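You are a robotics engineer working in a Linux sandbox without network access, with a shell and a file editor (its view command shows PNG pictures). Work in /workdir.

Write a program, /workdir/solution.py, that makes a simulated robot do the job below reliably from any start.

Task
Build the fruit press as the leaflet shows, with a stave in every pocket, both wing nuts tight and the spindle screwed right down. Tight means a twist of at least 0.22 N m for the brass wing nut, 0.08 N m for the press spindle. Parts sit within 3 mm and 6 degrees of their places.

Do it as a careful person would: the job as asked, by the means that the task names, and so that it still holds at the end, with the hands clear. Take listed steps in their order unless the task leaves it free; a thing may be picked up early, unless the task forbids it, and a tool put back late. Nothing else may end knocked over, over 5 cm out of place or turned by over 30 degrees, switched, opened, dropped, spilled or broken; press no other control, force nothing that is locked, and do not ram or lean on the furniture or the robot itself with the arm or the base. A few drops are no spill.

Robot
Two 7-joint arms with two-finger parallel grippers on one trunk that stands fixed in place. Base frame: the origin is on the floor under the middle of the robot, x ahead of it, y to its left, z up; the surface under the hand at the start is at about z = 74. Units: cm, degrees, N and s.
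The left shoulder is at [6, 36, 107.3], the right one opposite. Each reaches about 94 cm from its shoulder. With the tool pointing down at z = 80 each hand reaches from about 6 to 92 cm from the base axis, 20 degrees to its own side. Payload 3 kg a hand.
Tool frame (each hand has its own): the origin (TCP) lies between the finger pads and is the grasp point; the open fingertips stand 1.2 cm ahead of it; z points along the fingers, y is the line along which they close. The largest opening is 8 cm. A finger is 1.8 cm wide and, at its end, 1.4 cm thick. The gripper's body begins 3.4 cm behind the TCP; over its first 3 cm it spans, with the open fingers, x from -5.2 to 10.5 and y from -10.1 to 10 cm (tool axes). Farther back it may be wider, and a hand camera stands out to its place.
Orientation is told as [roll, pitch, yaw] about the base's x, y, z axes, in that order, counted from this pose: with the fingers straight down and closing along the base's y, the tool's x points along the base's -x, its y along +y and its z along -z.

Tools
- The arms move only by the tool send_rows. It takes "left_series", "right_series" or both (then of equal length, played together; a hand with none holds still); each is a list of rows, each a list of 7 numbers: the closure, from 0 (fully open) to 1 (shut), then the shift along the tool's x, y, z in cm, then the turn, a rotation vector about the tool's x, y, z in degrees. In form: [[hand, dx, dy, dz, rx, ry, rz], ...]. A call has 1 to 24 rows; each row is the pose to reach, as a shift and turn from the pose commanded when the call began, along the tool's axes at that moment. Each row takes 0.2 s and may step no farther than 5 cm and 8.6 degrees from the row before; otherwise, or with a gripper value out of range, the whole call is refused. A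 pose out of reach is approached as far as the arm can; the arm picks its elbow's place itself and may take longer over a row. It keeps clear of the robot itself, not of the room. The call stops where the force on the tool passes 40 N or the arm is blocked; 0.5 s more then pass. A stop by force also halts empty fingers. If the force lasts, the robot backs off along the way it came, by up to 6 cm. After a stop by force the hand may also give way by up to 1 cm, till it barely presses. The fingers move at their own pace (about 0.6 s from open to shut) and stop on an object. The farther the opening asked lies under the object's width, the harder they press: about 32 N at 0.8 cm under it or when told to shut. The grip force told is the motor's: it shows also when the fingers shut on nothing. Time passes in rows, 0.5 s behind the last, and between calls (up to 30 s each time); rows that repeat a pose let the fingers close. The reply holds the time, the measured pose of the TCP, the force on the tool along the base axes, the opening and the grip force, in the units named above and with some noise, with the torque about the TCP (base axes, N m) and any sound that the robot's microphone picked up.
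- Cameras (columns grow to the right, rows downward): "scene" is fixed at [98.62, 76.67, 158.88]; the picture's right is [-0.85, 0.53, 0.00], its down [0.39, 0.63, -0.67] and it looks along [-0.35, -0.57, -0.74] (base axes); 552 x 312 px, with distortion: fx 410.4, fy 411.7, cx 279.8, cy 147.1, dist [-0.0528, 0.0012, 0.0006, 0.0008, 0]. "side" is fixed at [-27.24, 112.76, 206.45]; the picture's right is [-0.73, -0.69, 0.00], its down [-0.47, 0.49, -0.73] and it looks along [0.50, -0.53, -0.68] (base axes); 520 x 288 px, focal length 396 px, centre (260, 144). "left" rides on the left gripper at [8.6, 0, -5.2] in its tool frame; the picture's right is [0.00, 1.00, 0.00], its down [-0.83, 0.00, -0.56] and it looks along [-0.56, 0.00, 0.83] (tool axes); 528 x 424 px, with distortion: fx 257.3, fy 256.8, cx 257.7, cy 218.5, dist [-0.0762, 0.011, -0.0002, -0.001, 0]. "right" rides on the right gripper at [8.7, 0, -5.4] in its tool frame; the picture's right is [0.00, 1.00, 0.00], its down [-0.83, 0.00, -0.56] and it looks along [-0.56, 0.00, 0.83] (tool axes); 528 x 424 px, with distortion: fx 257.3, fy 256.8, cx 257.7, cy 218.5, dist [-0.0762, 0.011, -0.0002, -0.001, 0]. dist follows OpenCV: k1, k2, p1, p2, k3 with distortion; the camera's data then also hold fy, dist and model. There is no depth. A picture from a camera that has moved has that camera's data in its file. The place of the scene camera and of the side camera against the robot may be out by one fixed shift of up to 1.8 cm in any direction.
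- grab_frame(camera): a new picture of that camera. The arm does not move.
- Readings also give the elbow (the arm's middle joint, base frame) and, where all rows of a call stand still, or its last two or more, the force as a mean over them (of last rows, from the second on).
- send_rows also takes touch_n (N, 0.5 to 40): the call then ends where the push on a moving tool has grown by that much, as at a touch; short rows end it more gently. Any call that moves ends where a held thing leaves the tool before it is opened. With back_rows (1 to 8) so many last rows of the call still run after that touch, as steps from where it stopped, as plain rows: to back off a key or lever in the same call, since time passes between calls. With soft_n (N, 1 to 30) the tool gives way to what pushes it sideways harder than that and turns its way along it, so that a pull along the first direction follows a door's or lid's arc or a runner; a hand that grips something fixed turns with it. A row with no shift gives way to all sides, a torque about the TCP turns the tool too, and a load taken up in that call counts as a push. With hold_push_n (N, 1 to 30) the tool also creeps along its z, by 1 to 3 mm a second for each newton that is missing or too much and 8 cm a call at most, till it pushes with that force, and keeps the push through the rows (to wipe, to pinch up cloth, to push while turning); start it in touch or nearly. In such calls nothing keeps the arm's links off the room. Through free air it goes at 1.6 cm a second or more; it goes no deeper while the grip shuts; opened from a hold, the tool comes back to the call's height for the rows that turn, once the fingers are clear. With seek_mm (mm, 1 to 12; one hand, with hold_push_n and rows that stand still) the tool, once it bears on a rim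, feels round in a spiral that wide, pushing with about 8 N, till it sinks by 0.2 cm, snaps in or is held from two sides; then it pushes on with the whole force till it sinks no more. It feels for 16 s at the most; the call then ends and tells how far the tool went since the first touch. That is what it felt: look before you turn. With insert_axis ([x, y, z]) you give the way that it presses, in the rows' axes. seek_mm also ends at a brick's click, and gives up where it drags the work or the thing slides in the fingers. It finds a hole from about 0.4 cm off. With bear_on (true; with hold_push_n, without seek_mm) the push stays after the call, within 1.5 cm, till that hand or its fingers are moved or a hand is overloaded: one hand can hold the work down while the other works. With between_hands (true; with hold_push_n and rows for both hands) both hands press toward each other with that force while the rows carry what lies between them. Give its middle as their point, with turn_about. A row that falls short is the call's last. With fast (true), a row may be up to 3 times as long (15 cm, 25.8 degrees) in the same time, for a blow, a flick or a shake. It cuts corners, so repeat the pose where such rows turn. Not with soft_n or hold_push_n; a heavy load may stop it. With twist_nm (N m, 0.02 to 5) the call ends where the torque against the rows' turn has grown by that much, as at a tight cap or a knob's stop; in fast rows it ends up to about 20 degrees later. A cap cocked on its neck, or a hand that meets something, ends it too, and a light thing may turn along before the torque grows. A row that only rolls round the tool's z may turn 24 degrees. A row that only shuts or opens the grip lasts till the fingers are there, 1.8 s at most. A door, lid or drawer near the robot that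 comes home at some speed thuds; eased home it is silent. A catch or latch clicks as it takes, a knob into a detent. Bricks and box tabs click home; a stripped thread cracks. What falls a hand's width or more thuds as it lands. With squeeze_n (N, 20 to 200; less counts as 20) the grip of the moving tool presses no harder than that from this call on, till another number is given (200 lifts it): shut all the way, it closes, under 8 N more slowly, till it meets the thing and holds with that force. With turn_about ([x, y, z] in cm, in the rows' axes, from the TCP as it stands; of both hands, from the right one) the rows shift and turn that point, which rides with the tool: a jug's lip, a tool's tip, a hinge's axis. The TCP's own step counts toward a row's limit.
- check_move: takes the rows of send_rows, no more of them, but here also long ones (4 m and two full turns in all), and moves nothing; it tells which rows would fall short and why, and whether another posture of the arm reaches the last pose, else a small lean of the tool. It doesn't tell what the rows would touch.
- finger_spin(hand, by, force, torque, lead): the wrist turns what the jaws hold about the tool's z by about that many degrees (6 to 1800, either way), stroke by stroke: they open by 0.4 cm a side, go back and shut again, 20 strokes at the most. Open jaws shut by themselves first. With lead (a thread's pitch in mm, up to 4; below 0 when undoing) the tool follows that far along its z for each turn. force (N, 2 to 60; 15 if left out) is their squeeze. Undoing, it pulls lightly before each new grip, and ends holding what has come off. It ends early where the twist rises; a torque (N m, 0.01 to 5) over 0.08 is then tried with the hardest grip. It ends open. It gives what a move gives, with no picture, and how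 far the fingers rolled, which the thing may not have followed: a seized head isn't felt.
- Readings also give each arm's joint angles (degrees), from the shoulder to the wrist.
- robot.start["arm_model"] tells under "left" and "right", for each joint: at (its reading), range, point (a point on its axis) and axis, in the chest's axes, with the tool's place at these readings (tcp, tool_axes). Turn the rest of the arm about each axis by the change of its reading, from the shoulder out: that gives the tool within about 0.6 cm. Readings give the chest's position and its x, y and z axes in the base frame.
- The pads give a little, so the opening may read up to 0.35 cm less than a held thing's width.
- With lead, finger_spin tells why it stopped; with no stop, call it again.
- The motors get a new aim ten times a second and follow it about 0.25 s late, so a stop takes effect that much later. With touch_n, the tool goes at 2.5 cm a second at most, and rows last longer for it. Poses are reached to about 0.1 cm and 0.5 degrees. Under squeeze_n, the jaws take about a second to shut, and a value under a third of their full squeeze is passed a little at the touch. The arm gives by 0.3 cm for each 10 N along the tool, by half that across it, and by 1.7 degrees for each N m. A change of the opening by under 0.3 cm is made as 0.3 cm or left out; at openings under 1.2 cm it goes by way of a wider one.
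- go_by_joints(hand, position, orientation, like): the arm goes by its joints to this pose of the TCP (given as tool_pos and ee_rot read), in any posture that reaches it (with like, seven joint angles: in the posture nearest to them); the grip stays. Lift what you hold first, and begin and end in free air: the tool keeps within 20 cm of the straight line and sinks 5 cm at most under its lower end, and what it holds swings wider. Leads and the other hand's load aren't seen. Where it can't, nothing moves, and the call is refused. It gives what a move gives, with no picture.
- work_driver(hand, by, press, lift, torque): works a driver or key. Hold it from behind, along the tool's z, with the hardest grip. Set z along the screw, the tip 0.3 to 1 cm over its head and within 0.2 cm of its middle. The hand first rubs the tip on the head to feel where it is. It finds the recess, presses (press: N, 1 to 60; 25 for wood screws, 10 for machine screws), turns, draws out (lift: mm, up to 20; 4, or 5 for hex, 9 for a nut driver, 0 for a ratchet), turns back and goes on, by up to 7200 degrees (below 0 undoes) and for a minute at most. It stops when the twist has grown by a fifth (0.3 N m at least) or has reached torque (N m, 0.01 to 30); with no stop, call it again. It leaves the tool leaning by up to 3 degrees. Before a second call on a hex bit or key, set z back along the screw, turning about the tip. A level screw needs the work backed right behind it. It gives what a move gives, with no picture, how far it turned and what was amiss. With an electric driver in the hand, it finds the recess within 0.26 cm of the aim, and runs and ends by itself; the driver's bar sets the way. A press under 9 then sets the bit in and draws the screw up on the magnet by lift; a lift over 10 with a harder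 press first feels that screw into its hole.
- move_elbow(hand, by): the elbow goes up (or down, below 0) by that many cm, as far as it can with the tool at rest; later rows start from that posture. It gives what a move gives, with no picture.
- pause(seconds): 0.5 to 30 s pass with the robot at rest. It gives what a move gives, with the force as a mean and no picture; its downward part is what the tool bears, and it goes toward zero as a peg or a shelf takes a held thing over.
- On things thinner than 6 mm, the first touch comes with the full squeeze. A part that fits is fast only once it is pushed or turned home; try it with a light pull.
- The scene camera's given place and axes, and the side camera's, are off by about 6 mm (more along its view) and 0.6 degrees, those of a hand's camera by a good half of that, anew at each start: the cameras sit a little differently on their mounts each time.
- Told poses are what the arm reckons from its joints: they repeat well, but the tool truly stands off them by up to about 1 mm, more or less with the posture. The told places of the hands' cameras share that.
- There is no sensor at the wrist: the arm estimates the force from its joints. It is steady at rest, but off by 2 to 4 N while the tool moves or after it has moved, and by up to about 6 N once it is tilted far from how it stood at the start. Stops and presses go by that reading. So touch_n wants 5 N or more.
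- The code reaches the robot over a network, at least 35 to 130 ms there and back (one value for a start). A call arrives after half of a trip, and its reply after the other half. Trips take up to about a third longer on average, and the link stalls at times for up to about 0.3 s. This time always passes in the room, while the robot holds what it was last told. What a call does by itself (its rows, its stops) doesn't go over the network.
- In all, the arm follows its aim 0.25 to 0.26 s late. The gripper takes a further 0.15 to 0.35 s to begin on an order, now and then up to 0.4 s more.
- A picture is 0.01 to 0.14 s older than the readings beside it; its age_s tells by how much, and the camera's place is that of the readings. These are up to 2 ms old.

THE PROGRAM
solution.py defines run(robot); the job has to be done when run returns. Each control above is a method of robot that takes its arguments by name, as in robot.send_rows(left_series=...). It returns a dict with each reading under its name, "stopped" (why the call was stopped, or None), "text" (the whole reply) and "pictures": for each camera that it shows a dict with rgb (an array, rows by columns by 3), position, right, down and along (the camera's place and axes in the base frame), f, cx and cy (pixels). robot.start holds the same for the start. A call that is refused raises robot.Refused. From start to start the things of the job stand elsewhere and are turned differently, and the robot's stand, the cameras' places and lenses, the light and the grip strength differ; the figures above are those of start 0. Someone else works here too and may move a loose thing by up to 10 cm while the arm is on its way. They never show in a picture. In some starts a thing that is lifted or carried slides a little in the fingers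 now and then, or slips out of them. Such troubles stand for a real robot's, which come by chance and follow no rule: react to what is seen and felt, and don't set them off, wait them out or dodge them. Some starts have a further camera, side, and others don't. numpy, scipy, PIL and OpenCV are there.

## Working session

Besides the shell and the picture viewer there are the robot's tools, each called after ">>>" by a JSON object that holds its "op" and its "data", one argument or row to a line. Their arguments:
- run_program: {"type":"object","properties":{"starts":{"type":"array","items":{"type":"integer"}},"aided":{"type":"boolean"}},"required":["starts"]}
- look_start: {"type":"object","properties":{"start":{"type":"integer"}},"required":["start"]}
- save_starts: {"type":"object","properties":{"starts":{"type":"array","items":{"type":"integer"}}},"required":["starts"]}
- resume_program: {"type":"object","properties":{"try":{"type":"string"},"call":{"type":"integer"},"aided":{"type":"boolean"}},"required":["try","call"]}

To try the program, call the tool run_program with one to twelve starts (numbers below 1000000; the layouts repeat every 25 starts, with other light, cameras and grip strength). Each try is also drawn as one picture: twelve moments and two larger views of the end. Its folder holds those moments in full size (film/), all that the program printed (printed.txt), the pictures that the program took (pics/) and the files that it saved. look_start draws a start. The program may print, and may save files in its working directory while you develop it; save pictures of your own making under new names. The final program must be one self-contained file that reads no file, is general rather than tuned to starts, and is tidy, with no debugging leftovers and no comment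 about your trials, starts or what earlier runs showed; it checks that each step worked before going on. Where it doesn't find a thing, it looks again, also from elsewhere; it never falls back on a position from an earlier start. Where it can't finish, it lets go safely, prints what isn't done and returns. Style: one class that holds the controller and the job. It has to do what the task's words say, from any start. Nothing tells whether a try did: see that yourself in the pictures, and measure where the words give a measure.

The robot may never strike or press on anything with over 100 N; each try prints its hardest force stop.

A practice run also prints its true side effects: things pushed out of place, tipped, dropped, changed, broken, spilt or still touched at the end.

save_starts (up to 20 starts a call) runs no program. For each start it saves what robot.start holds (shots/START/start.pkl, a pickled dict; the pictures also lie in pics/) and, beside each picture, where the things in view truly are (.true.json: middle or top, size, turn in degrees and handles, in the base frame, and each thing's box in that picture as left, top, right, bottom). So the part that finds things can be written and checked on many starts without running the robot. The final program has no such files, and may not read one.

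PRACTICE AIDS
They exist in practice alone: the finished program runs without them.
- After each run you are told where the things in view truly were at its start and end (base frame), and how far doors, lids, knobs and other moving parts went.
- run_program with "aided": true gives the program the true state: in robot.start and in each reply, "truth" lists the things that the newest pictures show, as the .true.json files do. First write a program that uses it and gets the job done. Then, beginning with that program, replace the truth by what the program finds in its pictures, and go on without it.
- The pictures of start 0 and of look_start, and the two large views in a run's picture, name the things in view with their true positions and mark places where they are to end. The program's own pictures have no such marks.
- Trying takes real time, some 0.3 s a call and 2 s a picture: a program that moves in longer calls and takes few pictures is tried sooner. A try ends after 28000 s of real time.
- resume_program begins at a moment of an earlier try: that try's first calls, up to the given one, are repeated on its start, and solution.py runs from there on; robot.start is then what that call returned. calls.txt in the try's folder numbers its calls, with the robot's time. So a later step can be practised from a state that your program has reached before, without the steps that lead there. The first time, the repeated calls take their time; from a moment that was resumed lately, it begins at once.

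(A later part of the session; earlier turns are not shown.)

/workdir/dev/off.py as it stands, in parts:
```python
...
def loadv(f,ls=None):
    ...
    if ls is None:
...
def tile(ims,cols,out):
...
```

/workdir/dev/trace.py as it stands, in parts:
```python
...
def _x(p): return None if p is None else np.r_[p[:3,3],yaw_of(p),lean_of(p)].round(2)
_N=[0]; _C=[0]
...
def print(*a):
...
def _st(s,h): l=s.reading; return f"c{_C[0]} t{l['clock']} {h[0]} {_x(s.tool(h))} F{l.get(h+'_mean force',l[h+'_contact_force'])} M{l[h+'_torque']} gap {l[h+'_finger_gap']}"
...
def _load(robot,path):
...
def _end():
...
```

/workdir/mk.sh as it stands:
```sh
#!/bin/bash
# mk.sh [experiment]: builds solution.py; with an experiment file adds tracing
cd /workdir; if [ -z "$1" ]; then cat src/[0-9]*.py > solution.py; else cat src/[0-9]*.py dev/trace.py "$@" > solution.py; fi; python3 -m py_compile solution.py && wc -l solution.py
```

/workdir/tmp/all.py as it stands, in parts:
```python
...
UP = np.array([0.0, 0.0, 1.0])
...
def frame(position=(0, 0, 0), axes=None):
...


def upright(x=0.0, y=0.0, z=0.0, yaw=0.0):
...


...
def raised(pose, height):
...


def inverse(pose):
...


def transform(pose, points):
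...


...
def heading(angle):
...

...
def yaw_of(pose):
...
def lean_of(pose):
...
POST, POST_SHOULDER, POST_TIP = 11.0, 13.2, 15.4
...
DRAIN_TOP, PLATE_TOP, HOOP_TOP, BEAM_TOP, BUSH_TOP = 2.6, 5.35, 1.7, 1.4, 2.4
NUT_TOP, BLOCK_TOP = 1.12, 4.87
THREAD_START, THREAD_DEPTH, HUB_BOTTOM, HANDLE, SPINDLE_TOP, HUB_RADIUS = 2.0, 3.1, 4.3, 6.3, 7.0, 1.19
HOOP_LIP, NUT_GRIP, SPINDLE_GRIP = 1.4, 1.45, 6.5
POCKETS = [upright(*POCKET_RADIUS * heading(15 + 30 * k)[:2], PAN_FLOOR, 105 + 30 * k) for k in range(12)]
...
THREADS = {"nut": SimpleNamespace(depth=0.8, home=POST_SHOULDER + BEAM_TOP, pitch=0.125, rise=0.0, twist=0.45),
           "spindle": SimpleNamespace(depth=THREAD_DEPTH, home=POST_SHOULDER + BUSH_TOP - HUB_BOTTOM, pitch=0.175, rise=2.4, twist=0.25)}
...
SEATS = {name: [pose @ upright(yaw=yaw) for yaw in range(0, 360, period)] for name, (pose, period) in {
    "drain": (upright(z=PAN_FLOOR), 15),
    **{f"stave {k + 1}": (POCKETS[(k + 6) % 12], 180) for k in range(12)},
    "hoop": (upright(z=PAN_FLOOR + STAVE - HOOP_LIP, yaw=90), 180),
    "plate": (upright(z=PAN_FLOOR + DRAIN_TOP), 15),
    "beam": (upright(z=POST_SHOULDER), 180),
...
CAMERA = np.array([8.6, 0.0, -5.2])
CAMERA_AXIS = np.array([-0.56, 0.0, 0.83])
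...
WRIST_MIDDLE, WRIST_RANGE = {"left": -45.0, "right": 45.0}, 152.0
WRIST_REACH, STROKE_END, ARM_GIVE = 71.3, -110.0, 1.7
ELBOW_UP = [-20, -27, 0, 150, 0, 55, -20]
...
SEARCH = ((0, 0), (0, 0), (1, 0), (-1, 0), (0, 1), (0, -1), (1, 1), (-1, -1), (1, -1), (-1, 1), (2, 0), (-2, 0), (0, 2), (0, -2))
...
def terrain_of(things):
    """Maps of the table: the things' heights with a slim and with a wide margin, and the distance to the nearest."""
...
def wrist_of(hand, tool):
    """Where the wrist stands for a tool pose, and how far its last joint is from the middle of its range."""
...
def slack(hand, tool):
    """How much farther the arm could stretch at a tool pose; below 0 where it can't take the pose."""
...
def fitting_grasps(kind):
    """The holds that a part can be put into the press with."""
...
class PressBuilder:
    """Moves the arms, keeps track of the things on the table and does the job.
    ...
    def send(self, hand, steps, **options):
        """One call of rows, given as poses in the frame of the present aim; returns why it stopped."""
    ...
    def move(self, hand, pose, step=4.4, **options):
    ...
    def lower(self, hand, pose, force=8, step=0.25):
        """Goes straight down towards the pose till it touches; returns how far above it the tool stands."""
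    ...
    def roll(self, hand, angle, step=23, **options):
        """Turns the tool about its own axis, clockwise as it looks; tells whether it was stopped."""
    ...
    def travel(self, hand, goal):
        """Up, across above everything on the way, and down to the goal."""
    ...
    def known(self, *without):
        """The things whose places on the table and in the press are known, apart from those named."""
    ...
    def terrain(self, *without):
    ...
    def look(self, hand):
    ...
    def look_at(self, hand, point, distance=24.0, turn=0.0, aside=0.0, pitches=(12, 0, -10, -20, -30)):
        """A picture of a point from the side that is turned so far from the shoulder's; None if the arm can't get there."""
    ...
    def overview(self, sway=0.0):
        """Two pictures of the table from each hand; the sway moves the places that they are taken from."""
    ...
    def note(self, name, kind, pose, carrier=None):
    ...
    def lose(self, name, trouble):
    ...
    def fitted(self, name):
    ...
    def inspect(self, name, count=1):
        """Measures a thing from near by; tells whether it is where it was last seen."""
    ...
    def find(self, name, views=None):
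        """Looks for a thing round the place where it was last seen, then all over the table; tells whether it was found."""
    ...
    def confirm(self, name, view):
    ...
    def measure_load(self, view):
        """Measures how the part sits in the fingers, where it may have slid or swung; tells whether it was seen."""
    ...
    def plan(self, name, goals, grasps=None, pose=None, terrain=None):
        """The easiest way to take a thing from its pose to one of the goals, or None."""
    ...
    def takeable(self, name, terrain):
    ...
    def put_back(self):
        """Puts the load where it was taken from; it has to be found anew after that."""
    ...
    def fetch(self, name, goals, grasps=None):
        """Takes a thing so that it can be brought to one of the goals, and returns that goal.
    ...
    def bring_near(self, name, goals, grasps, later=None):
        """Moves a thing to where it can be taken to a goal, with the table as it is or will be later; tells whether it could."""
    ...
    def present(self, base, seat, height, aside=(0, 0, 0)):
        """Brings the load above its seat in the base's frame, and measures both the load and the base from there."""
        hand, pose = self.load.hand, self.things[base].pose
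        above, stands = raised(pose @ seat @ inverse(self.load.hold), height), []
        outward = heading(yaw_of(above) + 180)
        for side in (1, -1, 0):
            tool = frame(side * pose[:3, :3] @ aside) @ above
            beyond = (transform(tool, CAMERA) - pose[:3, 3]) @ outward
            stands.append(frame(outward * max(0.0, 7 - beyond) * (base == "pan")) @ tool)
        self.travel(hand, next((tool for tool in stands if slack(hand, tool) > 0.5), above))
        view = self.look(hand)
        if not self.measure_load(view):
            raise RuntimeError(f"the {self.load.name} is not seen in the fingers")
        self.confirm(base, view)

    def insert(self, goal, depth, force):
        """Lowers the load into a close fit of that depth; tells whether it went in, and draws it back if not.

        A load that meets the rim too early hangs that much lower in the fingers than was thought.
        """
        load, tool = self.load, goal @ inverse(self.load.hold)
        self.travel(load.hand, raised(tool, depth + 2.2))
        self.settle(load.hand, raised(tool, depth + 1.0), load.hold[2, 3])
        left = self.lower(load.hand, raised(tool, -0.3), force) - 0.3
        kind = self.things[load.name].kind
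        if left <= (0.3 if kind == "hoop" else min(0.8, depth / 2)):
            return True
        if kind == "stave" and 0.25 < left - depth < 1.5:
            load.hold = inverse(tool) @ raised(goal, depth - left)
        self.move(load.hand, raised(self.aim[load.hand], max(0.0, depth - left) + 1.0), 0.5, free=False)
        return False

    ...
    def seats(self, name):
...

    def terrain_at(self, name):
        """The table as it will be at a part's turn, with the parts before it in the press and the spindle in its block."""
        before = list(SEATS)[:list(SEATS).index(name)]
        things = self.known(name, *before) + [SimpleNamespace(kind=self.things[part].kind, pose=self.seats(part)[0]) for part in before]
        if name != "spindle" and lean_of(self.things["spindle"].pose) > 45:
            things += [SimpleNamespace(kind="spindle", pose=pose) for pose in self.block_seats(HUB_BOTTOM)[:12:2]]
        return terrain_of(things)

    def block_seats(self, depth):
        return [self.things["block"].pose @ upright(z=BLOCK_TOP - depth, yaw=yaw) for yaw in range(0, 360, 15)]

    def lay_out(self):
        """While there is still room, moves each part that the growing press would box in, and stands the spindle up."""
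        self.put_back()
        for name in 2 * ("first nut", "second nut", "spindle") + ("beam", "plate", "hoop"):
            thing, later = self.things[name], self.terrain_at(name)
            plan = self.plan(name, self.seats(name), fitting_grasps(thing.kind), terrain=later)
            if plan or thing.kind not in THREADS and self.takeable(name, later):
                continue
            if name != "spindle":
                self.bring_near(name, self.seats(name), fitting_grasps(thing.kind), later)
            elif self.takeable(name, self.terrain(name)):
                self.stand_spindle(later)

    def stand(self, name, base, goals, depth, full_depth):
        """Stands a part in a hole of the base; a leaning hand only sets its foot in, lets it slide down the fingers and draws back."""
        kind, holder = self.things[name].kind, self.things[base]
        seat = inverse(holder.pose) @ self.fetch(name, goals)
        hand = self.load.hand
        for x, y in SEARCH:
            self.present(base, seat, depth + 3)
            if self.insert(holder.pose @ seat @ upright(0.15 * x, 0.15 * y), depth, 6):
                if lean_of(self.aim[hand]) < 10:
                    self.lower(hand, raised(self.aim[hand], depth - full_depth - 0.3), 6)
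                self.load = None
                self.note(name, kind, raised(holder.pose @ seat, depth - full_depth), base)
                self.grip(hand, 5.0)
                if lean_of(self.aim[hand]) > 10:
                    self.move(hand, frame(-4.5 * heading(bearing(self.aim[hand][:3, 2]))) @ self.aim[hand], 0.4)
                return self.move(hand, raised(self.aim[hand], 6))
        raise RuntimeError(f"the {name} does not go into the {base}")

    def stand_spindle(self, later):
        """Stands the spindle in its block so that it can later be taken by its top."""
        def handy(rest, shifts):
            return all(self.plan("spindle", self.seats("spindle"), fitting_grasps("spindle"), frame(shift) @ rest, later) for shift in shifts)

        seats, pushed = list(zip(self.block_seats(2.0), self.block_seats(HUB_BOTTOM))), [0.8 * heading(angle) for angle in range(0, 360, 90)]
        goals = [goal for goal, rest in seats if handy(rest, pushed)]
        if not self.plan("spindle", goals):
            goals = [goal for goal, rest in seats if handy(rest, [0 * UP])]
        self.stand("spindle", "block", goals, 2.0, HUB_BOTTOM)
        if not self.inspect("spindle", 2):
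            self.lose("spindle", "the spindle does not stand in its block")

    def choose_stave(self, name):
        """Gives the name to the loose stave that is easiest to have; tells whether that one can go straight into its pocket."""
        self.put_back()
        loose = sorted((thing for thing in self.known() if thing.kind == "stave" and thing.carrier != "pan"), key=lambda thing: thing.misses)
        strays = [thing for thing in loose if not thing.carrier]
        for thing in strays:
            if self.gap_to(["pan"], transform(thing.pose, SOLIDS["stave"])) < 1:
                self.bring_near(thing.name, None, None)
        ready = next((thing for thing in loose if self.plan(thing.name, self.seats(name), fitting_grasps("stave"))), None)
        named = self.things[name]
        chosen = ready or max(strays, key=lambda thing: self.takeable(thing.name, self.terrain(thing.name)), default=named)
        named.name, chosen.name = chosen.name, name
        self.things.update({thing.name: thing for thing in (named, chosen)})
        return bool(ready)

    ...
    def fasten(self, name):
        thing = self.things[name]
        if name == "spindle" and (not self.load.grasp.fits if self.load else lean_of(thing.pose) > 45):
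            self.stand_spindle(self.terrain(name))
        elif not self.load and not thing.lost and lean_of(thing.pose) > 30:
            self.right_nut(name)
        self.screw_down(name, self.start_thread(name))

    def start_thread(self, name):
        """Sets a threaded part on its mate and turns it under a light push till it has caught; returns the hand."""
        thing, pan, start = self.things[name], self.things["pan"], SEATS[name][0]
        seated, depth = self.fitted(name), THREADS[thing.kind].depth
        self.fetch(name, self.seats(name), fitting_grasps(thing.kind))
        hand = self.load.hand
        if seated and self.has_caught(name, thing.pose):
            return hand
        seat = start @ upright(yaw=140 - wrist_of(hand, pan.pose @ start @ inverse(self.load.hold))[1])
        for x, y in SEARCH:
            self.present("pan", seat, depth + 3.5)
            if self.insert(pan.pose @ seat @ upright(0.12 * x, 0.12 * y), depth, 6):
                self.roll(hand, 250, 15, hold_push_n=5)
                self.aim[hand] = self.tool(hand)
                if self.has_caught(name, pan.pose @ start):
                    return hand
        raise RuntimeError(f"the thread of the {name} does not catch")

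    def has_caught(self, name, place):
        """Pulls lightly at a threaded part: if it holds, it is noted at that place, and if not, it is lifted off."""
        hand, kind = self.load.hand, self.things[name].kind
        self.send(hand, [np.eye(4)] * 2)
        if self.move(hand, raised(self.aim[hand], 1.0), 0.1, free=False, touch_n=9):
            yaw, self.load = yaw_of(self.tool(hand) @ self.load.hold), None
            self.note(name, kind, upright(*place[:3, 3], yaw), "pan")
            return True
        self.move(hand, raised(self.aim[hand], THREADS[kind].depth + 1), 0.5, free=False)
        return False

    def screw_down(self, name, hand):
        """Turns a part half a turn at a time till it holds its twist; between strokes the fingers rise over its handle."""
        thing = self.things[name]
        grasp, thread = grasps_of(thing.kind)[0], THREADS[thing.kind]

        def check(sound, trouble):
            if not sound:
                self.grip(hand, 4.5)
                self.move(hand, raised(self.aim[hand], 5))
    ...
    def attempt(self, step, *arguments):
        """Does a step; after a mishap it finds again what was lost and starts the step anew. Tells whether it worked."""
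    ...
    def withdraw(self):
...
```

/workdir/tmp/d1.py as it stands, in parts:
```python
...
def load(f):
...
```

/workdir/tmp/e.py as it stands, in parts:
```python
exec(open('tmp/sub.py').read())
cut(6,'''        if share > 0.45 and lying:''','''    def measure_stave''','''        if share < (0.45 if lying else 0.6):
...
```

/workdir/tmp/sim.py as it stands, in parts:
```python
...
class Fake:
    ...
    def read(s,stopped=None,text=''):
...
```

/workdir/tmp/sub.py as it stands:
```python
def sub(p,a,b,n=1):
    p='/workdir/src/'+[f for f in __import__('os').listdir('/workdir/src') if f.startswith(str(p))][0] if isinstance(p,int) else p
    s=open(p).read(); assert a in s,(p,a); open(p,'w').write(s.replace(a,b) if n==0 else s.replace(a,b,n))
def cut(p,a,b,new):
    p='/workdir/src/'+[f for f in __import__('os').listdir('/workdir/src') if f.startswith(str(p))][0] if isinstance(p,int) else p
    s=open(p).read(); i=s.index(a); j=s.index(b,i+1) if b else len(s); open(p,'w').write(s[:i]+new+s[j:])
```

```bash
cd /workdir && cat dev/x10.py | head -30; cat > tmp/ed.py <<'E'
exec(open('tmp/sub.py').read())
cut(8,'    def terrain_at','    def stand(self','''    def terrain_at(self, name):
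        """The table as it will be at a part's turn, with the parts before it in the press."""
        before = list(SEATS)[:list(SEATS).index(name)]
        return terrain_of(self.known(name, *before) + [SimpleNamespace(kind=self.things[part].kind, pose=self.seats(part)[0]) for part in before])

    def spindle_seats(self, base, depth):
        """The spindle's poses that deep in its block, or in the beam's nut on the pan."""
        top = BLOCK_TOP if base == "block" else POST_SHOULDER + BUSH_TOP
        return [self.things[base].pose @ upright(z=top - depth, yaw=yaw) for yaw in range(0, 360, 15)]

    def lay_out(self):
        """While there is still room, moves each part that the growing press would box in."""
        self.put_back()
        for name in 2 * ("first nut", "second nut", "spindle") + ("beam", "plate", "hoop"):
            thing, later = self.things[name], self.terrain_at(name)
            lying = name == "spindle" and lean_of(thing.pose) > 45
            goals, grasps = (self.spindle_seats("pan", SPINDLE_FOOT), None) if lying else (self.seats(name), fitting_grasps(thing.kind))
            if self.plan(name, goals, grasps, terrain=later) or (lying or thing.kind not in THREADS) and self.takeable(name, later):
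                continue
            if name == "spindle" and not lying:
                self.turn_in_block(later)
            else:
                self.bring_near(name, goals, grasps, later)

''')
cut(8,'    def stand_spindle','    def choose_stave','''    def turn_in_block(self, later):
        """Sets the standing spindle into its block anew, turned so that it can later be taken by its top."""
        goals = [goal for goal, rest in zip(self.spindle_seats("block", SPINDLE_FOOT), self.spindle_seats("block", HUB_BOTTOM))
                 if self.plan("spindle", self.seats("spindle"), fitting_grasps("spindle"), rest, later)]
        if self.plan("spindle", goals):
            self.stand("spindle", "block", goals, SPINDLE_FOOT, HUB_BOTTOM)

''')
sub(8,'''            self.stand_spindle(self.terrain(name))
''','''            self.stand(name, "pan", self.spindle_seats("pan", SPINDLE_FOOT), SPINDLE_FOOT, THREAD_DEPTH)
''')
cut(8,'    def start_thread','    def screw_down','''    def start_thread(self, name):
        """Sets a threaded part on its mate, unless it stands there already, and gets its thread to catch; returns the hand."""
        thing, pan, start = self.things[name], self.things["pan"], SEATS[name][0]
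        seated, depth = self.fitted(name), THREADS[thing.kind].depth
        self.fetch(name, self.seats(name), fitting_grasps(thing.kind))
        hand = self.load.hand
        if seated:
            place = upright(*(pan.pose @ start)[:2, 3], thing.pose[2, 3], yaw_of(thing.pose))
            self.move(hand, place @ inverse(self.load.hold), 0.15, free=False)
            if self.catch_thread(name, place):
                return hand
        seat = start @ upright(yaw=STROKE_START - wrist_of(hand, pan.pose @ start @ inverse(self.load.hold))[1])
        for x, y in SEARCH:
            self.present("pan", seat, depth + 3.5)
            if self.insert(pan.pose @ seat @ upright(0.12 * x, 0.12 * y), depth, 6) and self.catch_thread(name, pan.pose @ start):
                return hand
        raise RuntimeError(f"the thread of the {name} does not catch")

    def catch_thread(self, name, place):
        """Turns a threaded part under a light push and pulls at it: if it holds, it is noted at that place, and if not, it is lifted off."""
        hand, kind = self.load.hand, self.things[name].kind
        self.roll(hand, wrist_of(hand, self.aim[hand])[1] - STROKE_START)
        self.roll(hand, STROKE_START - STROKE_END, 15, hold_push_n=5, twist_nm=0.6)
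        self.aim[hand] = self.tool(hand)
        self.send(hand, [np.eye(4)] * 2)
        if self.move(hand, raised(self.aim[hand], 1.0), 0.1, free=False, touch_n=9):
            yaw, self.load = yaw_of(self.tool(hand) @ self.load.hold), None
            self.note(name, kind, upright(*place[:3, 3], yaw), "pan")
            return True
        self.move(hand, raised(self.aim[hand], THREADS[kind].depth + 1), 0.5, free=False)
        return False

''')
sub(4,'WRIST_REACH, STROKE_END, ARM_GIVE = 71.3, -110.0, 1.7','WRIST_REACH, STROKE_START, STROKE_END, ARM_GIVE = 71.3, 140.0, -110.0, 1.7')
sub(2,'HOOP_LIP, NUT_GRIP, SPINDLE_GRIP = 1.4, 1.45, 6.5','HOOP_LIP, NUT_GRIP, SPINDLE_GRIP, SPINDLE_FOOT = 1.4, 1.45, 6.5, 2.3')
cut(7,'''        """Brings the load above its seat''','''    def insert(''','''        """Brings the load above its seat in the base's frame, and measures both the load and the base from there.

        A camera that looks nearly level sees too little of the pan to measure it.
        """
        hand, pose = self.load.hand, self.things[base].pose
        above, stands = raised(pose @ seat @ inverse(self.load.hold), height), []
        outward, level = heading(yaw_of(above) + 180), above[2, :3] @ CAMERA_AXIS > -0.4
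        for side in (1, -1, 0) if base == "pan" and not level else ():
            tool = frame(side * pose[:3, :3] @ aside) @ above
            beyond = (transform(tool, CAMERA) - pose[:3, 3]) @ outward
            stands.append(frame(outward * max(0.0, 7 - beyond)) @ tool)
        self.travel(hand, next((tool for tool in stands if slack(hand, tool) > 0.5), above))
        view = self.look(hand)
        if not self.measure_load(view):
            raise RuntimeError(f"the {self.load.name} is not seen in the fingers")
        if base != "pan" or not level:
            self.confirm(base, view)

''')
sub(8,'''            self.stand(name, "pan", self.spindle_seats''','''            if not self.load and not self.inspect("pan"):
                self.lose("pan", "the pan is not where it was seen")
            self.stand(name, "pan", self.spindle_seats''')
E
python3 tmp/ed.py; grep -n "has_caught\|block_seats\|stand_spindle" src/*.py dev/trace.py
cat > dev/x11.py <<'E'
def run(robot):
    try:
        b=_load(robot,'/workdir/runs/048_start71/state_fastensecondnut.pkl'); _N[0]=200
        b.find('spindle',b.overview()); print(_x(b.things['spindle'].pose))
        _st0=PressBuilder.start_thread
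        def st(s,n):
            p=transform(s.things['pan'].pose,UP*19)
            for t in (-15,75): s.look_at('right',p,17,t,0,(-20,-10,0,12))
            return _st0(s,n)
        PressBuilder.start_thread=st
        b.attempt(b.fasten,'spindle'); b.withdraw()
    except Exception: print(_tb.format_exc())
    _end()
E
./mk.sh dev/x11.py; sed -n 655,662p runs/048_start71/calls.txt | cut -c1-120
```

```text
def run(robot):
    b=_load(robot,'/workdir/runs/045_start61/state_prepare_pan.pkl'); h='right'
    b.aim={k:b.tool(k) for k in SHOULDERS}; b.opening[h]=0
    def snap(t):
        for c in('right',):
            p=b.robot.grab_frame(camera=c)['pictures'][c]; cv2.imwrite(f's_{t}_{c}.png',p['rgb'][:,:,::-1])
        _bi.print(t,_st(b,h),[l for l in b.reading['text'].split('\n') if l.startswith(('heard','stopped'))])
    top=b.aim[h]
    _bi.print('left',b.lower(h,raised(top,-2.4),6)); snap('0'); b.grip(h,3.2); snap('1')
    b.grip(h,5.0); snap('2')
    b.grip(h,0); b.move(h,raised(b.aim[h],1.0),0.25); b.grip(h,3.0); snap('3')
    b.move(h,raised(b.aim[h],-1.0),0.25); b.grip(h,0); b.move(h,raised(b.aim[h],2.0),0.25); snap('4'); b.grip(h,3.0); snap('5')
    b.grip(h,5.0); snap('6'); b.move(h,raised(b.aim[h],6)); snap('7')
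1961 solution.py
655 1038.2 s send_rows
656 1040.5 s send_rows
657 1041.7 s send_rows
658 1042.8 s send_rows
659 1043.8 s send_rows
660 1053.6 s send_rows
```

>>> {"op": "resume_program", "data": {
  "try": "048_start71",
  "call": 659,
  "aided": true
}}

```text
start 71: the program ran to its end; ended at 1285 s after 136 calls; force stops 0; side effects: none; picture: runs/050_start71/film.png
truly, at the start (base frame, cm): press pan middle [76.1, -4.4, 81.7], turned -127.0 degrees; drain plate middle [79.0, 21.5, 75.3], turned -173.0 degrees; beech stave middle [58.2, 33.6, 79.0], turned -83.0 degrees; beech stave middle [58.9, 28.3, 79.0], turned -83.0 degrees; beech stave middle [59.5, 22.9, 79.0], turned -83.0 degrees; beech stave middle [60.2, 17.5, 79.0], turned -83.0 degrees; beech stave middle [63.2, 34.2, 79.0], turned -83.0 degrees; beech stave middle [63.9, 28.9, 79.0], turned -83.0 degrees; beech stave middle [64.5, 23.5, 79.0], turned -83.0 degrees; beech stave middle [65.2, 18.1, 79.0], turned -83.0 degrees; beech stave middle [68.2, 34.8, 79.0], turned -83.0 degrees; beech stave middle [68.8, 29.5, 79.0], turned -83.0 degrees; beech stave middle [69.5, 24.1, 79.0], turned -83.0 degrees; beech stave middle [70.1, 18.7, 79.0], turned -83.0 degrees; red hoop middle [84.2, -33.7, 74.8], turned -109.0 degrees; pressure plate middle [81.9, 32.7, 76.7], turned 91.0 degrees
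truly, at the end (base frame, cm): press pan middle [64.5, -4.3, 81.7], turned 37.0 degrees; drain plate middle [63.8, -3.4, 78.3], turned 43.0 degrees; beech stave middle [68.7, -1.4, 81.5], turned 112.0 degrees; beech stave middle [69.0, -4.1, 81.5], turned 82.0 degrees; beech stave middle [67.9, -6.6, 81.5], turned 52.0 degrees; beech stave middle [65.7, -8.3, 81.5], turned 22.0 degrees; beech stave middle [63.1, -8.6, 81.5], turned -8.0 degrees; beech stave middle [60.6, -7.5, 81.5], turned 142.0 degrees; beech stave middle [58.9, -5.4, 81.5], turned 112.0 degrees; beech stave middle [58.6, -2.6, 81.5], turned 82.0 degrees; beech stave middle [59.7, -0.1, 81.5], turned 52.0 degrees; beech stave middle [61.8, 1.5, 81.5], turned 22.0 degrees; beech stave middle [64.6, 1.8, 81.5], turned -8.0 degrees; beech stave middle [67.0, 0.7, 81.5], turned -38.0 degrees; red hoop middle [63.7, -3.4, 85.4], turned -143.0 degrees; pressure plate middle [63.8, -3.5, 82.3], turned -144.0 degrees
```

```bash
cd /workdir && grep -v "fit share" runs/050_start71/log.txt | cut -c1-200 | head -70; cat > tmp/w11.py <<'E'
exec(open('/workdir/dev/off.py').read())
R=sys.argv[1]; ims=[]
for k in sys.argv[2:]:
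    ims.append(loadv(R+f'/v{int(k):03d}*').rgb[::-1,::-1,::-1].astype(np.uint8).copy())
tile(ims,3,'tmp/a.png')
E
ls runs/050_start71 | grep "^v" | tr '\n' ' '
```

```text
[ 60.94 -35.56  75.19 -17.97  90.  ]
===== fasten ('spindle',) c 17 t 1068.9 v 205
    pan True [63.7  -3.42 74.   83.38  0.  ]
    lower left 0.00 err [-0.03 -0.06] [-0.22  0.31  0.05] c27 t1087.8 r [  59.54  -39.63   75.63 -106.81   39.7 ] F[-2.1, 0.0, -0.1] M[-0.07, -0.14, -0.06] gap 4.37
    grip 2.3
  took spindle cost 2.0 at [ 60.79 -35.55  75.19 -16.86  90.  ] c33 t1094.4 r [  63.53  -39.58   78.56 -106.79   40.2 ] F[-0.8, 1.7, -2.7] M[-0.17, -0.15, -0.01] gap 2.3
    hold [2.9  0.18 3.05] [-39.12  38.4  -82.47]
    lower left 0.11 err [-0.03 -0.02] [ 0.07 -0.05 -0.08] c41 t1112.3 r [  64.05   -3.73   91.3  -230.72   49.82] F[-1.4, -0.7, 0.1] M[-0.2, -0.29, 0.02] gap 2.3 stop
    lower left 0.00 err [-0.04  0.04] [ 0.1   0.35 -0.13] c57 t1137.7 r [63.63 -3.42 92.93 40.3   0.36] F[-1.7, 0.4, 0.1] M[-0.04, -0.16, 0.09] gap 4.6
    grip 2.34
  took spindle cost 0.0 at [  63.67   -3.46   86.43 -139.57    0.  ] c59 t1140.3 r [63.66 -3.47 92.94 40.4   0.  ] F[-1.86, 0.25, -0.4] M[-0.04, -0.16, 0.09] gap 2.34
    roll -174 -> 139 c61 t1143.2 r [  63.74   -3.39   92.95 -147.      0.41] F[1.3, 2.0, -1.2] M[-0.05, -0.15, -1.14] gap 2.77
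    roll 250 -> -110 c62 t1147.2 r [ 63.9   -3.44  92.79 -35.4    0.32] F[4.9, 1.1, 3.7] M[-0.28, -0.05, 0.07] gap 2.34
    roll -180 -> 71 c67 t1154.6 r [  63.66   -3.44   95.16 -214.9     0.22] F[-0.4, 0.9, -0.8] M[0.01, 0.07, 0.08] gap 4.52
    grip 2.34
    roll 180 -> -110 c71 t1163.9 r [ 64.    -3.51  92.8  -35.6    0.22] F[12.0, 4.9, -0.5] M[-0.14, 0.04, 0.21] gap 2.34
    roll -180 -> 70 c74 t1168.8 r [  63.62   -3.35   95.35 -215.      0.1 ] F[-1.8, -0.3, -0.7] M[0.04, -0.11, 0.15] gap 4.56
    grip 2.34
    roll 180 -> -110 c77 t1175.0 r [ 63.98  -3.49  92.74 -35.5    0.22] F[8.4, 1.0, -0.2] M[0.02, 0.06, 0.01] gap 2.34
    roll -180 -> 71 c80 t1179.5 r [  63.68   -3.39   95.3  -214.8     0.32] F[-0.7, -0.1, -0.7] M[0.0, -0.12, 0.17] gap 4.52
    grip 2.34
    roll 180 -> -110 c83 t1186.2 r [ 63.95  -3.48  92.67 -35.8    0.14] F[8.7, 4.8, 0.5] M[-0.25, -0.27, 0.0] gap 2.34
    roll -180 -> 70 c86 t1190.7 r [  63.72   -3.43   95.23 -215.4     0.14] F[-1.0, -0.2, 0.3] M[-0.05, -0.06, 0.09] gap 4.52
    grip 2.34
    roll 180 -> -110 c89 t1197.2 r [ 63.98  -3.51  92.64 -35.6    0.1 ] F[6.4, 0.3, -0.9] M[0.11, -0.21, 0.0] gap 2.34
    roll -180 -> 70 c92 t1201.7 r [  63.72   -3.38   95.12 -215.3     0.1 ] F[-1.0, 1.5, 0.3] M[-0.17, 0.0, 0.07] gap 4.52
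    grip 2.34
    roll 180 -> -110 c95 t1209.2 r [ 63.91  -3.45  92.48 -35.6    0.2 ] F[6.1, 5.0, 0.6] M[-0.09, -0.06, 0.08] gap 2.34
    roll -180 -> 71 c98 t1213.7 r [  63.77   -3.46   95.01 -215.      0.14] F[-0.6, -0.4, -0.9] M[0.13, -0.08, -0.07] gap 4.52
    grip 2.34
    roll 180 -> -110 c101 t1221.0 r [ 63.92  -3.44  92.33 -35.5    0.2 ] F[6.5, 3.7, -0.6] M[-0.14, -0.09, -0.02] gap 2.34
    roll -180 -> 71 c104 t1225.7 r [  63.7    -3.4    94.86 -215.      0.14] F[-0.8, 0.0, -0.1] M[-0.04, -0.13, 0.1] gap 4.45
    grip 2.34
    roll 180 -> -110 c107 t1232.0 r [ 63.95  -3.47  92.27 -35.6    0.22] F[10.4, 2.9, 0.3] M[0.08, 0.01, 0.11] gap 2.34
    roll -180 -> 70 c110 t1236.5 r [  63.71   -3.47   94.79 -215.5     0.28] F[-0.2, 0.2, -0.5] M[0.07, -0.07, 0.12] gap 4.45
    grip 2.34
    roll 180 -> -110 c113 t1243.5 r [ 63.96  -3.48  92.21 -35.8    0.1 ] F[9.1, 2.4, -0.5] M[0.18, -0.28, -0.01] gap 2.34
    roll -180 -> 70 c116 t1248.0 r [  63.75   -3.42   94.73 -215.6     0.2 ] F[-1.2, 0.9, 0.0] M[-0.08, -0.08, 0.07] gap 4.52
    grip 2.34
    roll 180 -> -110 c119 t1254.3 r [ 63.98  -3.48  92.16 -35.6    0.1 ] F[7.6, 0.8, -1.5] M[-0.16, -0.19, 0.08] gap 2.34
    roll -180 -> 70 c122 t1258.7 r [  63.65   -3.37   94.64 -215.1     0.2 ] F[-1.1, 0.3, -0.4] M[0.05, -0.14, 0.04] gap 4.52
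    grip 2.34
    roll 180 -> -110 c125 t1265.3 r [ 63.94  -3.46  92.06 -35.3    0.1 ] F[7.8, 3.5, -0.4] M[0.01, 0.04, 0.15] gap 2.34
    roll -180 -> 71 c128 t1269.7 r [  63.73   -3.5    94.53 -215.      0.14] F[-1.6, -0.8, -1.0] M[-0.05, -0.1, 0.09] gap 4.52
    grip 2.34
      !! 131 send_rows ['stopped in row 16 (right hand): the torque grew by the amount asked; the commanded pose is now the measured one']
    roll 180 -> -71 c131 t1275.6 r [63.82 -3.4  91.99  3.9   0.  ] F[-2.1, -0.2, -1.1] M[-0.01, -0.24, 0.15] gap 2.34 STOP
    roll 6 -> -76 c132 t1276.8 r [63.83 -3.4  91.99 -1.8   0.1 ] F[-1.9, -0.4, -1.5] M[0.2, -0.22, 0.37] gap 2.34
    twist 0.28 drop 0.27 spring 0.29
== STATE fastenspindle after call 134
v201_right.pkl v202_right.pkl v203_left.pkl v204_left.pkl v205_right.pkl v206_right.pkl v207_right.pkl v208_right.pkl v209_right.pkl v210_right.pkl v211_right.pkl 
```

```bash
cd /workdir && python3 tmp/w11.py runs/050_start71 208 209 210 211; cat > dev/x11.py <<'E'
def run(robot):
    try:
        b=_load(robot,'/workdir/runs/048_start71/state_fastensecondnut.pkl'); _N[0]=200
        b.find('spindle',b.overview()); print(_x(b.things['spindle'].pose))
        def ct(s,name,place):
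            h=s.load.hand
            for a in (0,10,20,30,45,60):
                if a: s.roll(h,a,15,hold_push_n=5,twist_nm=0.6)
                s.aim[h]=s.tool(h); s.send(h,[np.eye(4)]*2); z=s.aim[h]
                r=s.move(h,raised(z,1.0),0.1,free=False,touch_n=9); print('PULL after',a,bool(r),_st(s,h))
                if r: break
                s.lower(h,raised(z,-.3),6)
            raise KeyboardInterrupt
        PressBuilder.catch_thread=ct
        b.attempt(b.fasten,'spindle'); b.withdraw()
    except BaseException: print(_tb.format_exc())
    _end()
E
./mk.sh dev/x11.py
```

```text
1965 solution.py
```

View /workdir/tmp/a.png

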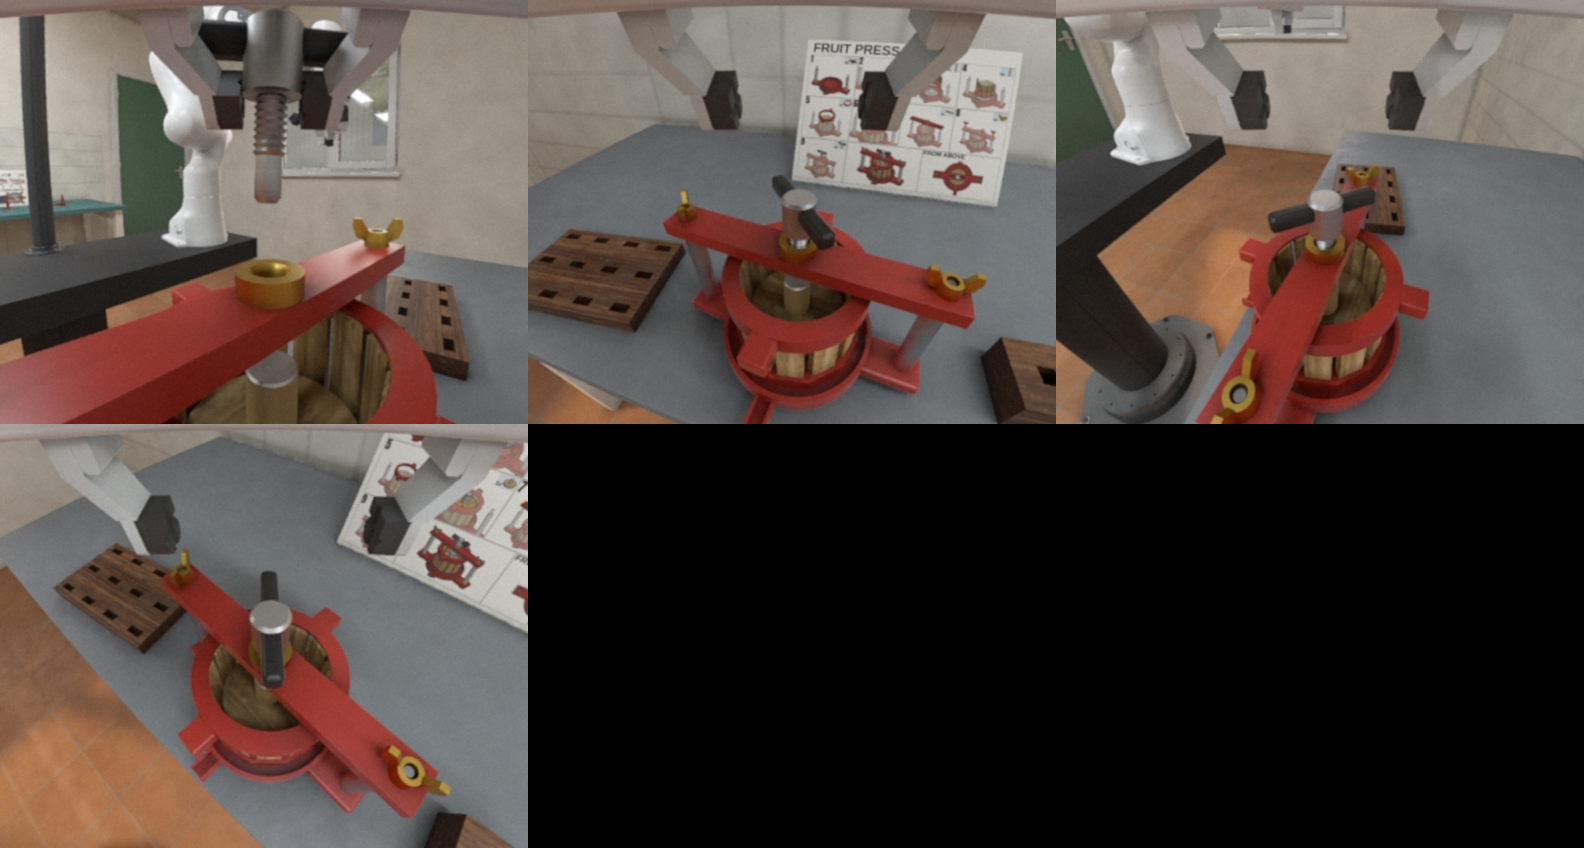

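>>> {"op": "resume_program", "data": {
  "try": "048_start71",
  "call": 659
}}

```text
start 71: the program ran to its end; ended at 1141 s after 61 calls; force stops 0; side effects: press spindle is still touched; picture: runs/051_start71/film.png
truly, at the start (base frame, cm): press pan middle [76.1, -4.4, 81.7], turned -127.0 degrees; drain plate middle [79.0, 21.5, 75.3], turned -173.0 degrees; beech stave middle [58.2, 33.6, 79.0], turned -83.0 degrees; beech stave middle [58.9, 28.3, 79.0], turned -83.0 degrees; beech stave middle [59.5, 22.9, 79.0], turned -83.0 degrees; beech stave middle [60.2, 17.5, 79.0], turned -83.0 degrees; beech stave middle [63.2, 34.2, 79.0], turned -83.0 degrees; beech stave middle [63.9, 28.9, 79.0], turned -83.0 degrees; beech stave middle [64.5, 23.5, 79.0], turned -83.0 degrees; beech stave middle [65.2, 18.1, 79.0], turned -83.0 degrees; beech stave middle [68.2, 34.8, 79.0], turned -83.0 degrees; beech stave middle [68.8, 29.5, 79.0], turned -83.0 degrees; beech stave middle [69.5, 24.1, 79.0], turned -83.0 degrees; beech stave middle [70.1, 18.7, 79.0], turned -83.0 degrees; red hoop middle [84.2, -33.7, 74.8], turned -109.0 degrees; pressure plate middle [81.9, 32.7, 76.7], turned 91.0 degrees
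truly, at the end (base frame, cm): press pan middle [62.5, -3.3, 81.7], turned -97.0 degrees; beech stave middle [61.7, -8.3, 81.5], turned -22.0 degrees; beech stave middle [59.5, -6.7, 81.5], turned -52.0 degrees; beech stave middle [58.5, -4.2, 81.5], turned -82.0 degrees; beech stave middle [58.8, -1.5, 81.5], turned -112.0 degrees; beech stave middle [60.4, 0.7, 81.5], turned -141.0 degrees; beech stave middle [62.9, 1.8, 81.5], turned 9.0 degrees; beech stave middle [65.6, 1.5, 81.5], turned -22.0 degrees; beech stave middle [67.8, -0.2, 81.5], turned -52.0 degrees; beech stave middle [68.8, -2.7, 81.5], turned -81.0 degrees; beech stave middle [68.5, -5.4, 81.5], turned -112.0 degrees; beech stave middle [66.9, -7.6, 81.5], turned -142.0 degrees; beech stave middle [64.4, -8.6, 81.5], turned -172.0 degrees; red hoop middle [63.8, -3.4, 85.4], turned 83.0 degrees; pressure plate middle [63.7, -3.4, 82.3], turned 82.0 degrees; press crossbar middle [63.6, -3.5, 88.4], turned -97.0 degrees
Traceback (most recent call last):
```

```bash
cd /workdir && grep -v "fit share" runs/051_start71/log.txt | cut -c1-200 | sed -n 8,30p;  grep -h "^Trouble\|has_c\|took.*nut\|roll 250" runs/049_start81/log.txt runs/048_start6[256]/log.txt | cut -c1-120 | head -40
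```

```text
    lower left -0.06 err [-0.06 -0.01] [ 0.24 -0.15  0.17] c42 t1112.2 r [  64.05   -3.64   91.21 -215.98   50.02] F[-1.4, -0.8, 0.7] M[-0.19, -0.31, 0.06] gap 2.34
    lower left -0.01 err [-0.07  0.02] [ 0.    0.   -0.05] c52 t1127.9 r [63.21 -3.1  92.95 57.1   0.  ] F[-1.4, 0.8, 0.1] M[-0.04, -0.13, 0.08] gap 4.6
    grip 2.34
  took spindle cost 0.0 at [  63.28   -3.12   86.46 -122.85    0.  ] c54 t1130.0 r [63.66 -3.44 93.   56.9   0.28] F[4.0, -1.21, -0.51] M[-0.14, -0.3, 0.06] gap 2.34
PULL after 0 False c57 t1134.9 r [63.72 -3.48 94.   56.9   0.22] F[-0.8, 0.7, -2.3] M[-0.07, -0.12, 0.02] gap 2.34
    lower left 0.32 err [ 0.01 -0.02] [0. 0. 0.] c58 t1136.7 r [63.68 -3.47 93.02 56.9   0.22] F[0.3, 0.5, -2.0] M[0.05, -0.05, 0.16] gap 2.34 stop
    roll 10 -> -28 c59 t1137.5 r [63.69 -3.47 93.02 46.9   0.22] F[-2.7, -1.2, 3.5] M[0.01, -0.12, 0.12] gap 2.34
PULL after 10 True c61 t1140.5 r [63.69 -3.48 93.02 47.1   0.22] F[-2.6, -0.4, -3.5] M[0.02, -0.15, 0.12] gap 2.34
Traceback (most recent call last):
  File "solution.py", line 1963, in run
    b.attempt(b.fasten,'spindle'); b.withdraw()
    ~~~~~~~~~^^^^^^^^^^^^^^^^^^^^
  File "solution.py", line 1927, in _attempt
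    r=_att(s,step,*a); _save(s,step.__name__+''.join(a).replace(' ','')); return r
  File "solution.py", line 1841, in attempt
    step(*arguments)
    ~~~~^^^^^^^^^^^^
  File "solution.py", line 1756, in fasten
    self.screw_down(name, self.start_thread(name))
                          ~~~~~~~~~~~~~~~~~^^^^^^
  File "solution.py", line 1767, in start_thread
    if self.catch_thread(name, place):
       ~~~~~~~~~~~~~~~~~^^^^^^^^^^^^^
Trouble: the second nut is not seen in the fingers.
    roll 250 -> -110 c691 t1074.2 r [ 57.83  14.18  90.84 -20.7    0.32] F[-2.1, -0.8, 3.7] M[0.26, -0.28, 0.1] gap 1.5
Trouble: the second nut slipped out of the fingers.
  took second nut cost 1.5 at [ 57.82  14.22  89.29 -14.33   0.  ] c709 t1103.4 l [  57.83   14.25   91.44 -104.2     0.
    roll 250 -> -112 c808 t1297.9 r [ 65.28   6.2   92.83 -31.79   1.22] F[-0.9, 1.7, 2.4] M[-0.01, 0.06, -0.15] gap 2.3
  took first nut cost 1.5 at [  62.2   -19.17   74.   -182.2     0.  ] c149 t257.1 r [ 64.21 -19.21  79.12  87.9    0.  
Trouble: the drain is not where it was seen.
  took first nut cost 1.6 at [  72.5   -23.11   74.   -182.14    0.  ] c582 t917.2 r [ 72.57 -23.09  78.43  -2.     0.22
    roll 250 -> -111 c593 t939.2 r [ 70.94   4.35  90.68 -34.4    0.22] F[2.2, -0.2, 3.8] M[0.32, -0.1, 0.0] gap 1.64
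Trouble: the first nut slipped out of the fingers.
  took first nut cost 1.6 at [ 70.8    4.18  89.27 -34.95   0.  ] c612 t972.9 l [  70.8     4.19   91.39 -125.      0.1 
  took second nut cost 3.4 at [ 59.3  -24.32  74.    87.51   0.  ] c688 t1126.3 r [ 63.23 -24.44  78.45  87.7    0.1 ] F
    roll 250 -> -110 c697 t1144.2 r [ 56.1   20.65  90.74 -16.3    0.41] F[-2.0, -1.4, 3.9] M[0.2, -0.22, 0.0] gap 1.61
Trouble: the second nut slipped out of the fingers.
  took second nut cost 1.5 at [ 56.15  20.62  89.27 -19.81   0.  ] c716 t1175.7 l [  56.1    20.64   91.36 -109.5     0.
    roll 250 -> -110 c861 t1427.5 l [  63.52   12.38   92.78 -177.2     0.64] F[4.8, -2.2, 3.7] M[-0.11, 0.28, 0.04] gap
  took first nut cost 2.6 at [ 68.9  -28.63  74.    86.95   0.  ] c497 t738.3 r [ 68.91 -28.7   78.39  87.     0.14] F[-
    roll 250 -> -110 c506 t755.5 r [ 56.02  14.68  90.77 -19.2    0.45] F[0.1, -1.3, 2.0] M[0.24, -0.11, 0.14] gap 1.58
Trouble: the first nut slipped out of the fingers.
  took first nut cost 1.5 at [  56.     14.82   89.25 -202.36    0.  ] c525 t786.7 l [  56.     14.86   91.37 -112.3    
  took second nut cost 1.4 at [ 53.14 -38.77  74.    71.05   0.  ] c601 t943.1 r [ 59.14 -38.77  78.44  71.1    0.22] F[
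    roll 250 -> -110 c609 t960.0 r [ 72.26  -0.11  90.79 -37.     0.41] F[-0.5, -4.2, 4.6] M[0.18, 0.04, 0.15] gap 1.58
Trouble: the second nut slipped out of the fingers.
  took second nut cost 1.5 at [  72.25   -0.09   89.25 -215.41    0.  ] c626 t983.9 r [72.22 -0.12 91.37 54.7   0.1 ] F[
    roll 250 -> -110 c712 t1148.0 r [ 64.12   7.37  92.78 -28.4    0.64] F[-1.8, 1.4, 3.6] M[0.27, -0.06, 0.15] gap 2.35
  took first nut cost 1.5 at [  67.21  -37.31   74.   -256.79    0.  ] c467 t714.9 r [  67.2   -37.3    78.36 -256.4    
    roll 250 -> -110 c475 t730.6 r [ 68.75 -13.7   90.7  -45.6    0.28] F[0.9, -0.5, 4.6] M[-0.15, -0.07, -0.12] gap 1.6
Trouble: the first nut slipped out of the fingers.
  took first nut cost 1.5 at [ 68.77 -13.68  89.26 -45.07   0.  ] c492 t755.5 r [ 68.77 -13.67  91.32  44.9    0.1 ] F[-
  took second nut cost 1.6 at [  56.65  -40.58   74.   -230.69    0.  ] c568 t908.0 r [  58.6   -40.62   78.5  -230.7   
    roll 250 -> -110 c575 t922.8 r [ 57.14   4.92  90.7  -25.9    0.1 ] F[-0.5, 0.4, 4.7] M[-0.1, -0.06, 0.03] gap 1.52
Trouble: the second nut slipped out of the fingers.
  took second nut cost 1.5 at [ 57.09   4.89  89.33 -38.8    0.  ] c596 t962.1 r [57.06  4.87 91.46 51.2   0.2 ] F[-1.27
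    roll 250 -> -110 c676 t1121.4 r [ 62.98  -4.32  92.81 -36.     0.3 ] F[-1.5, 2.5, 4.9] M[0.2, 0.05, 0.05] gap 2.38
```

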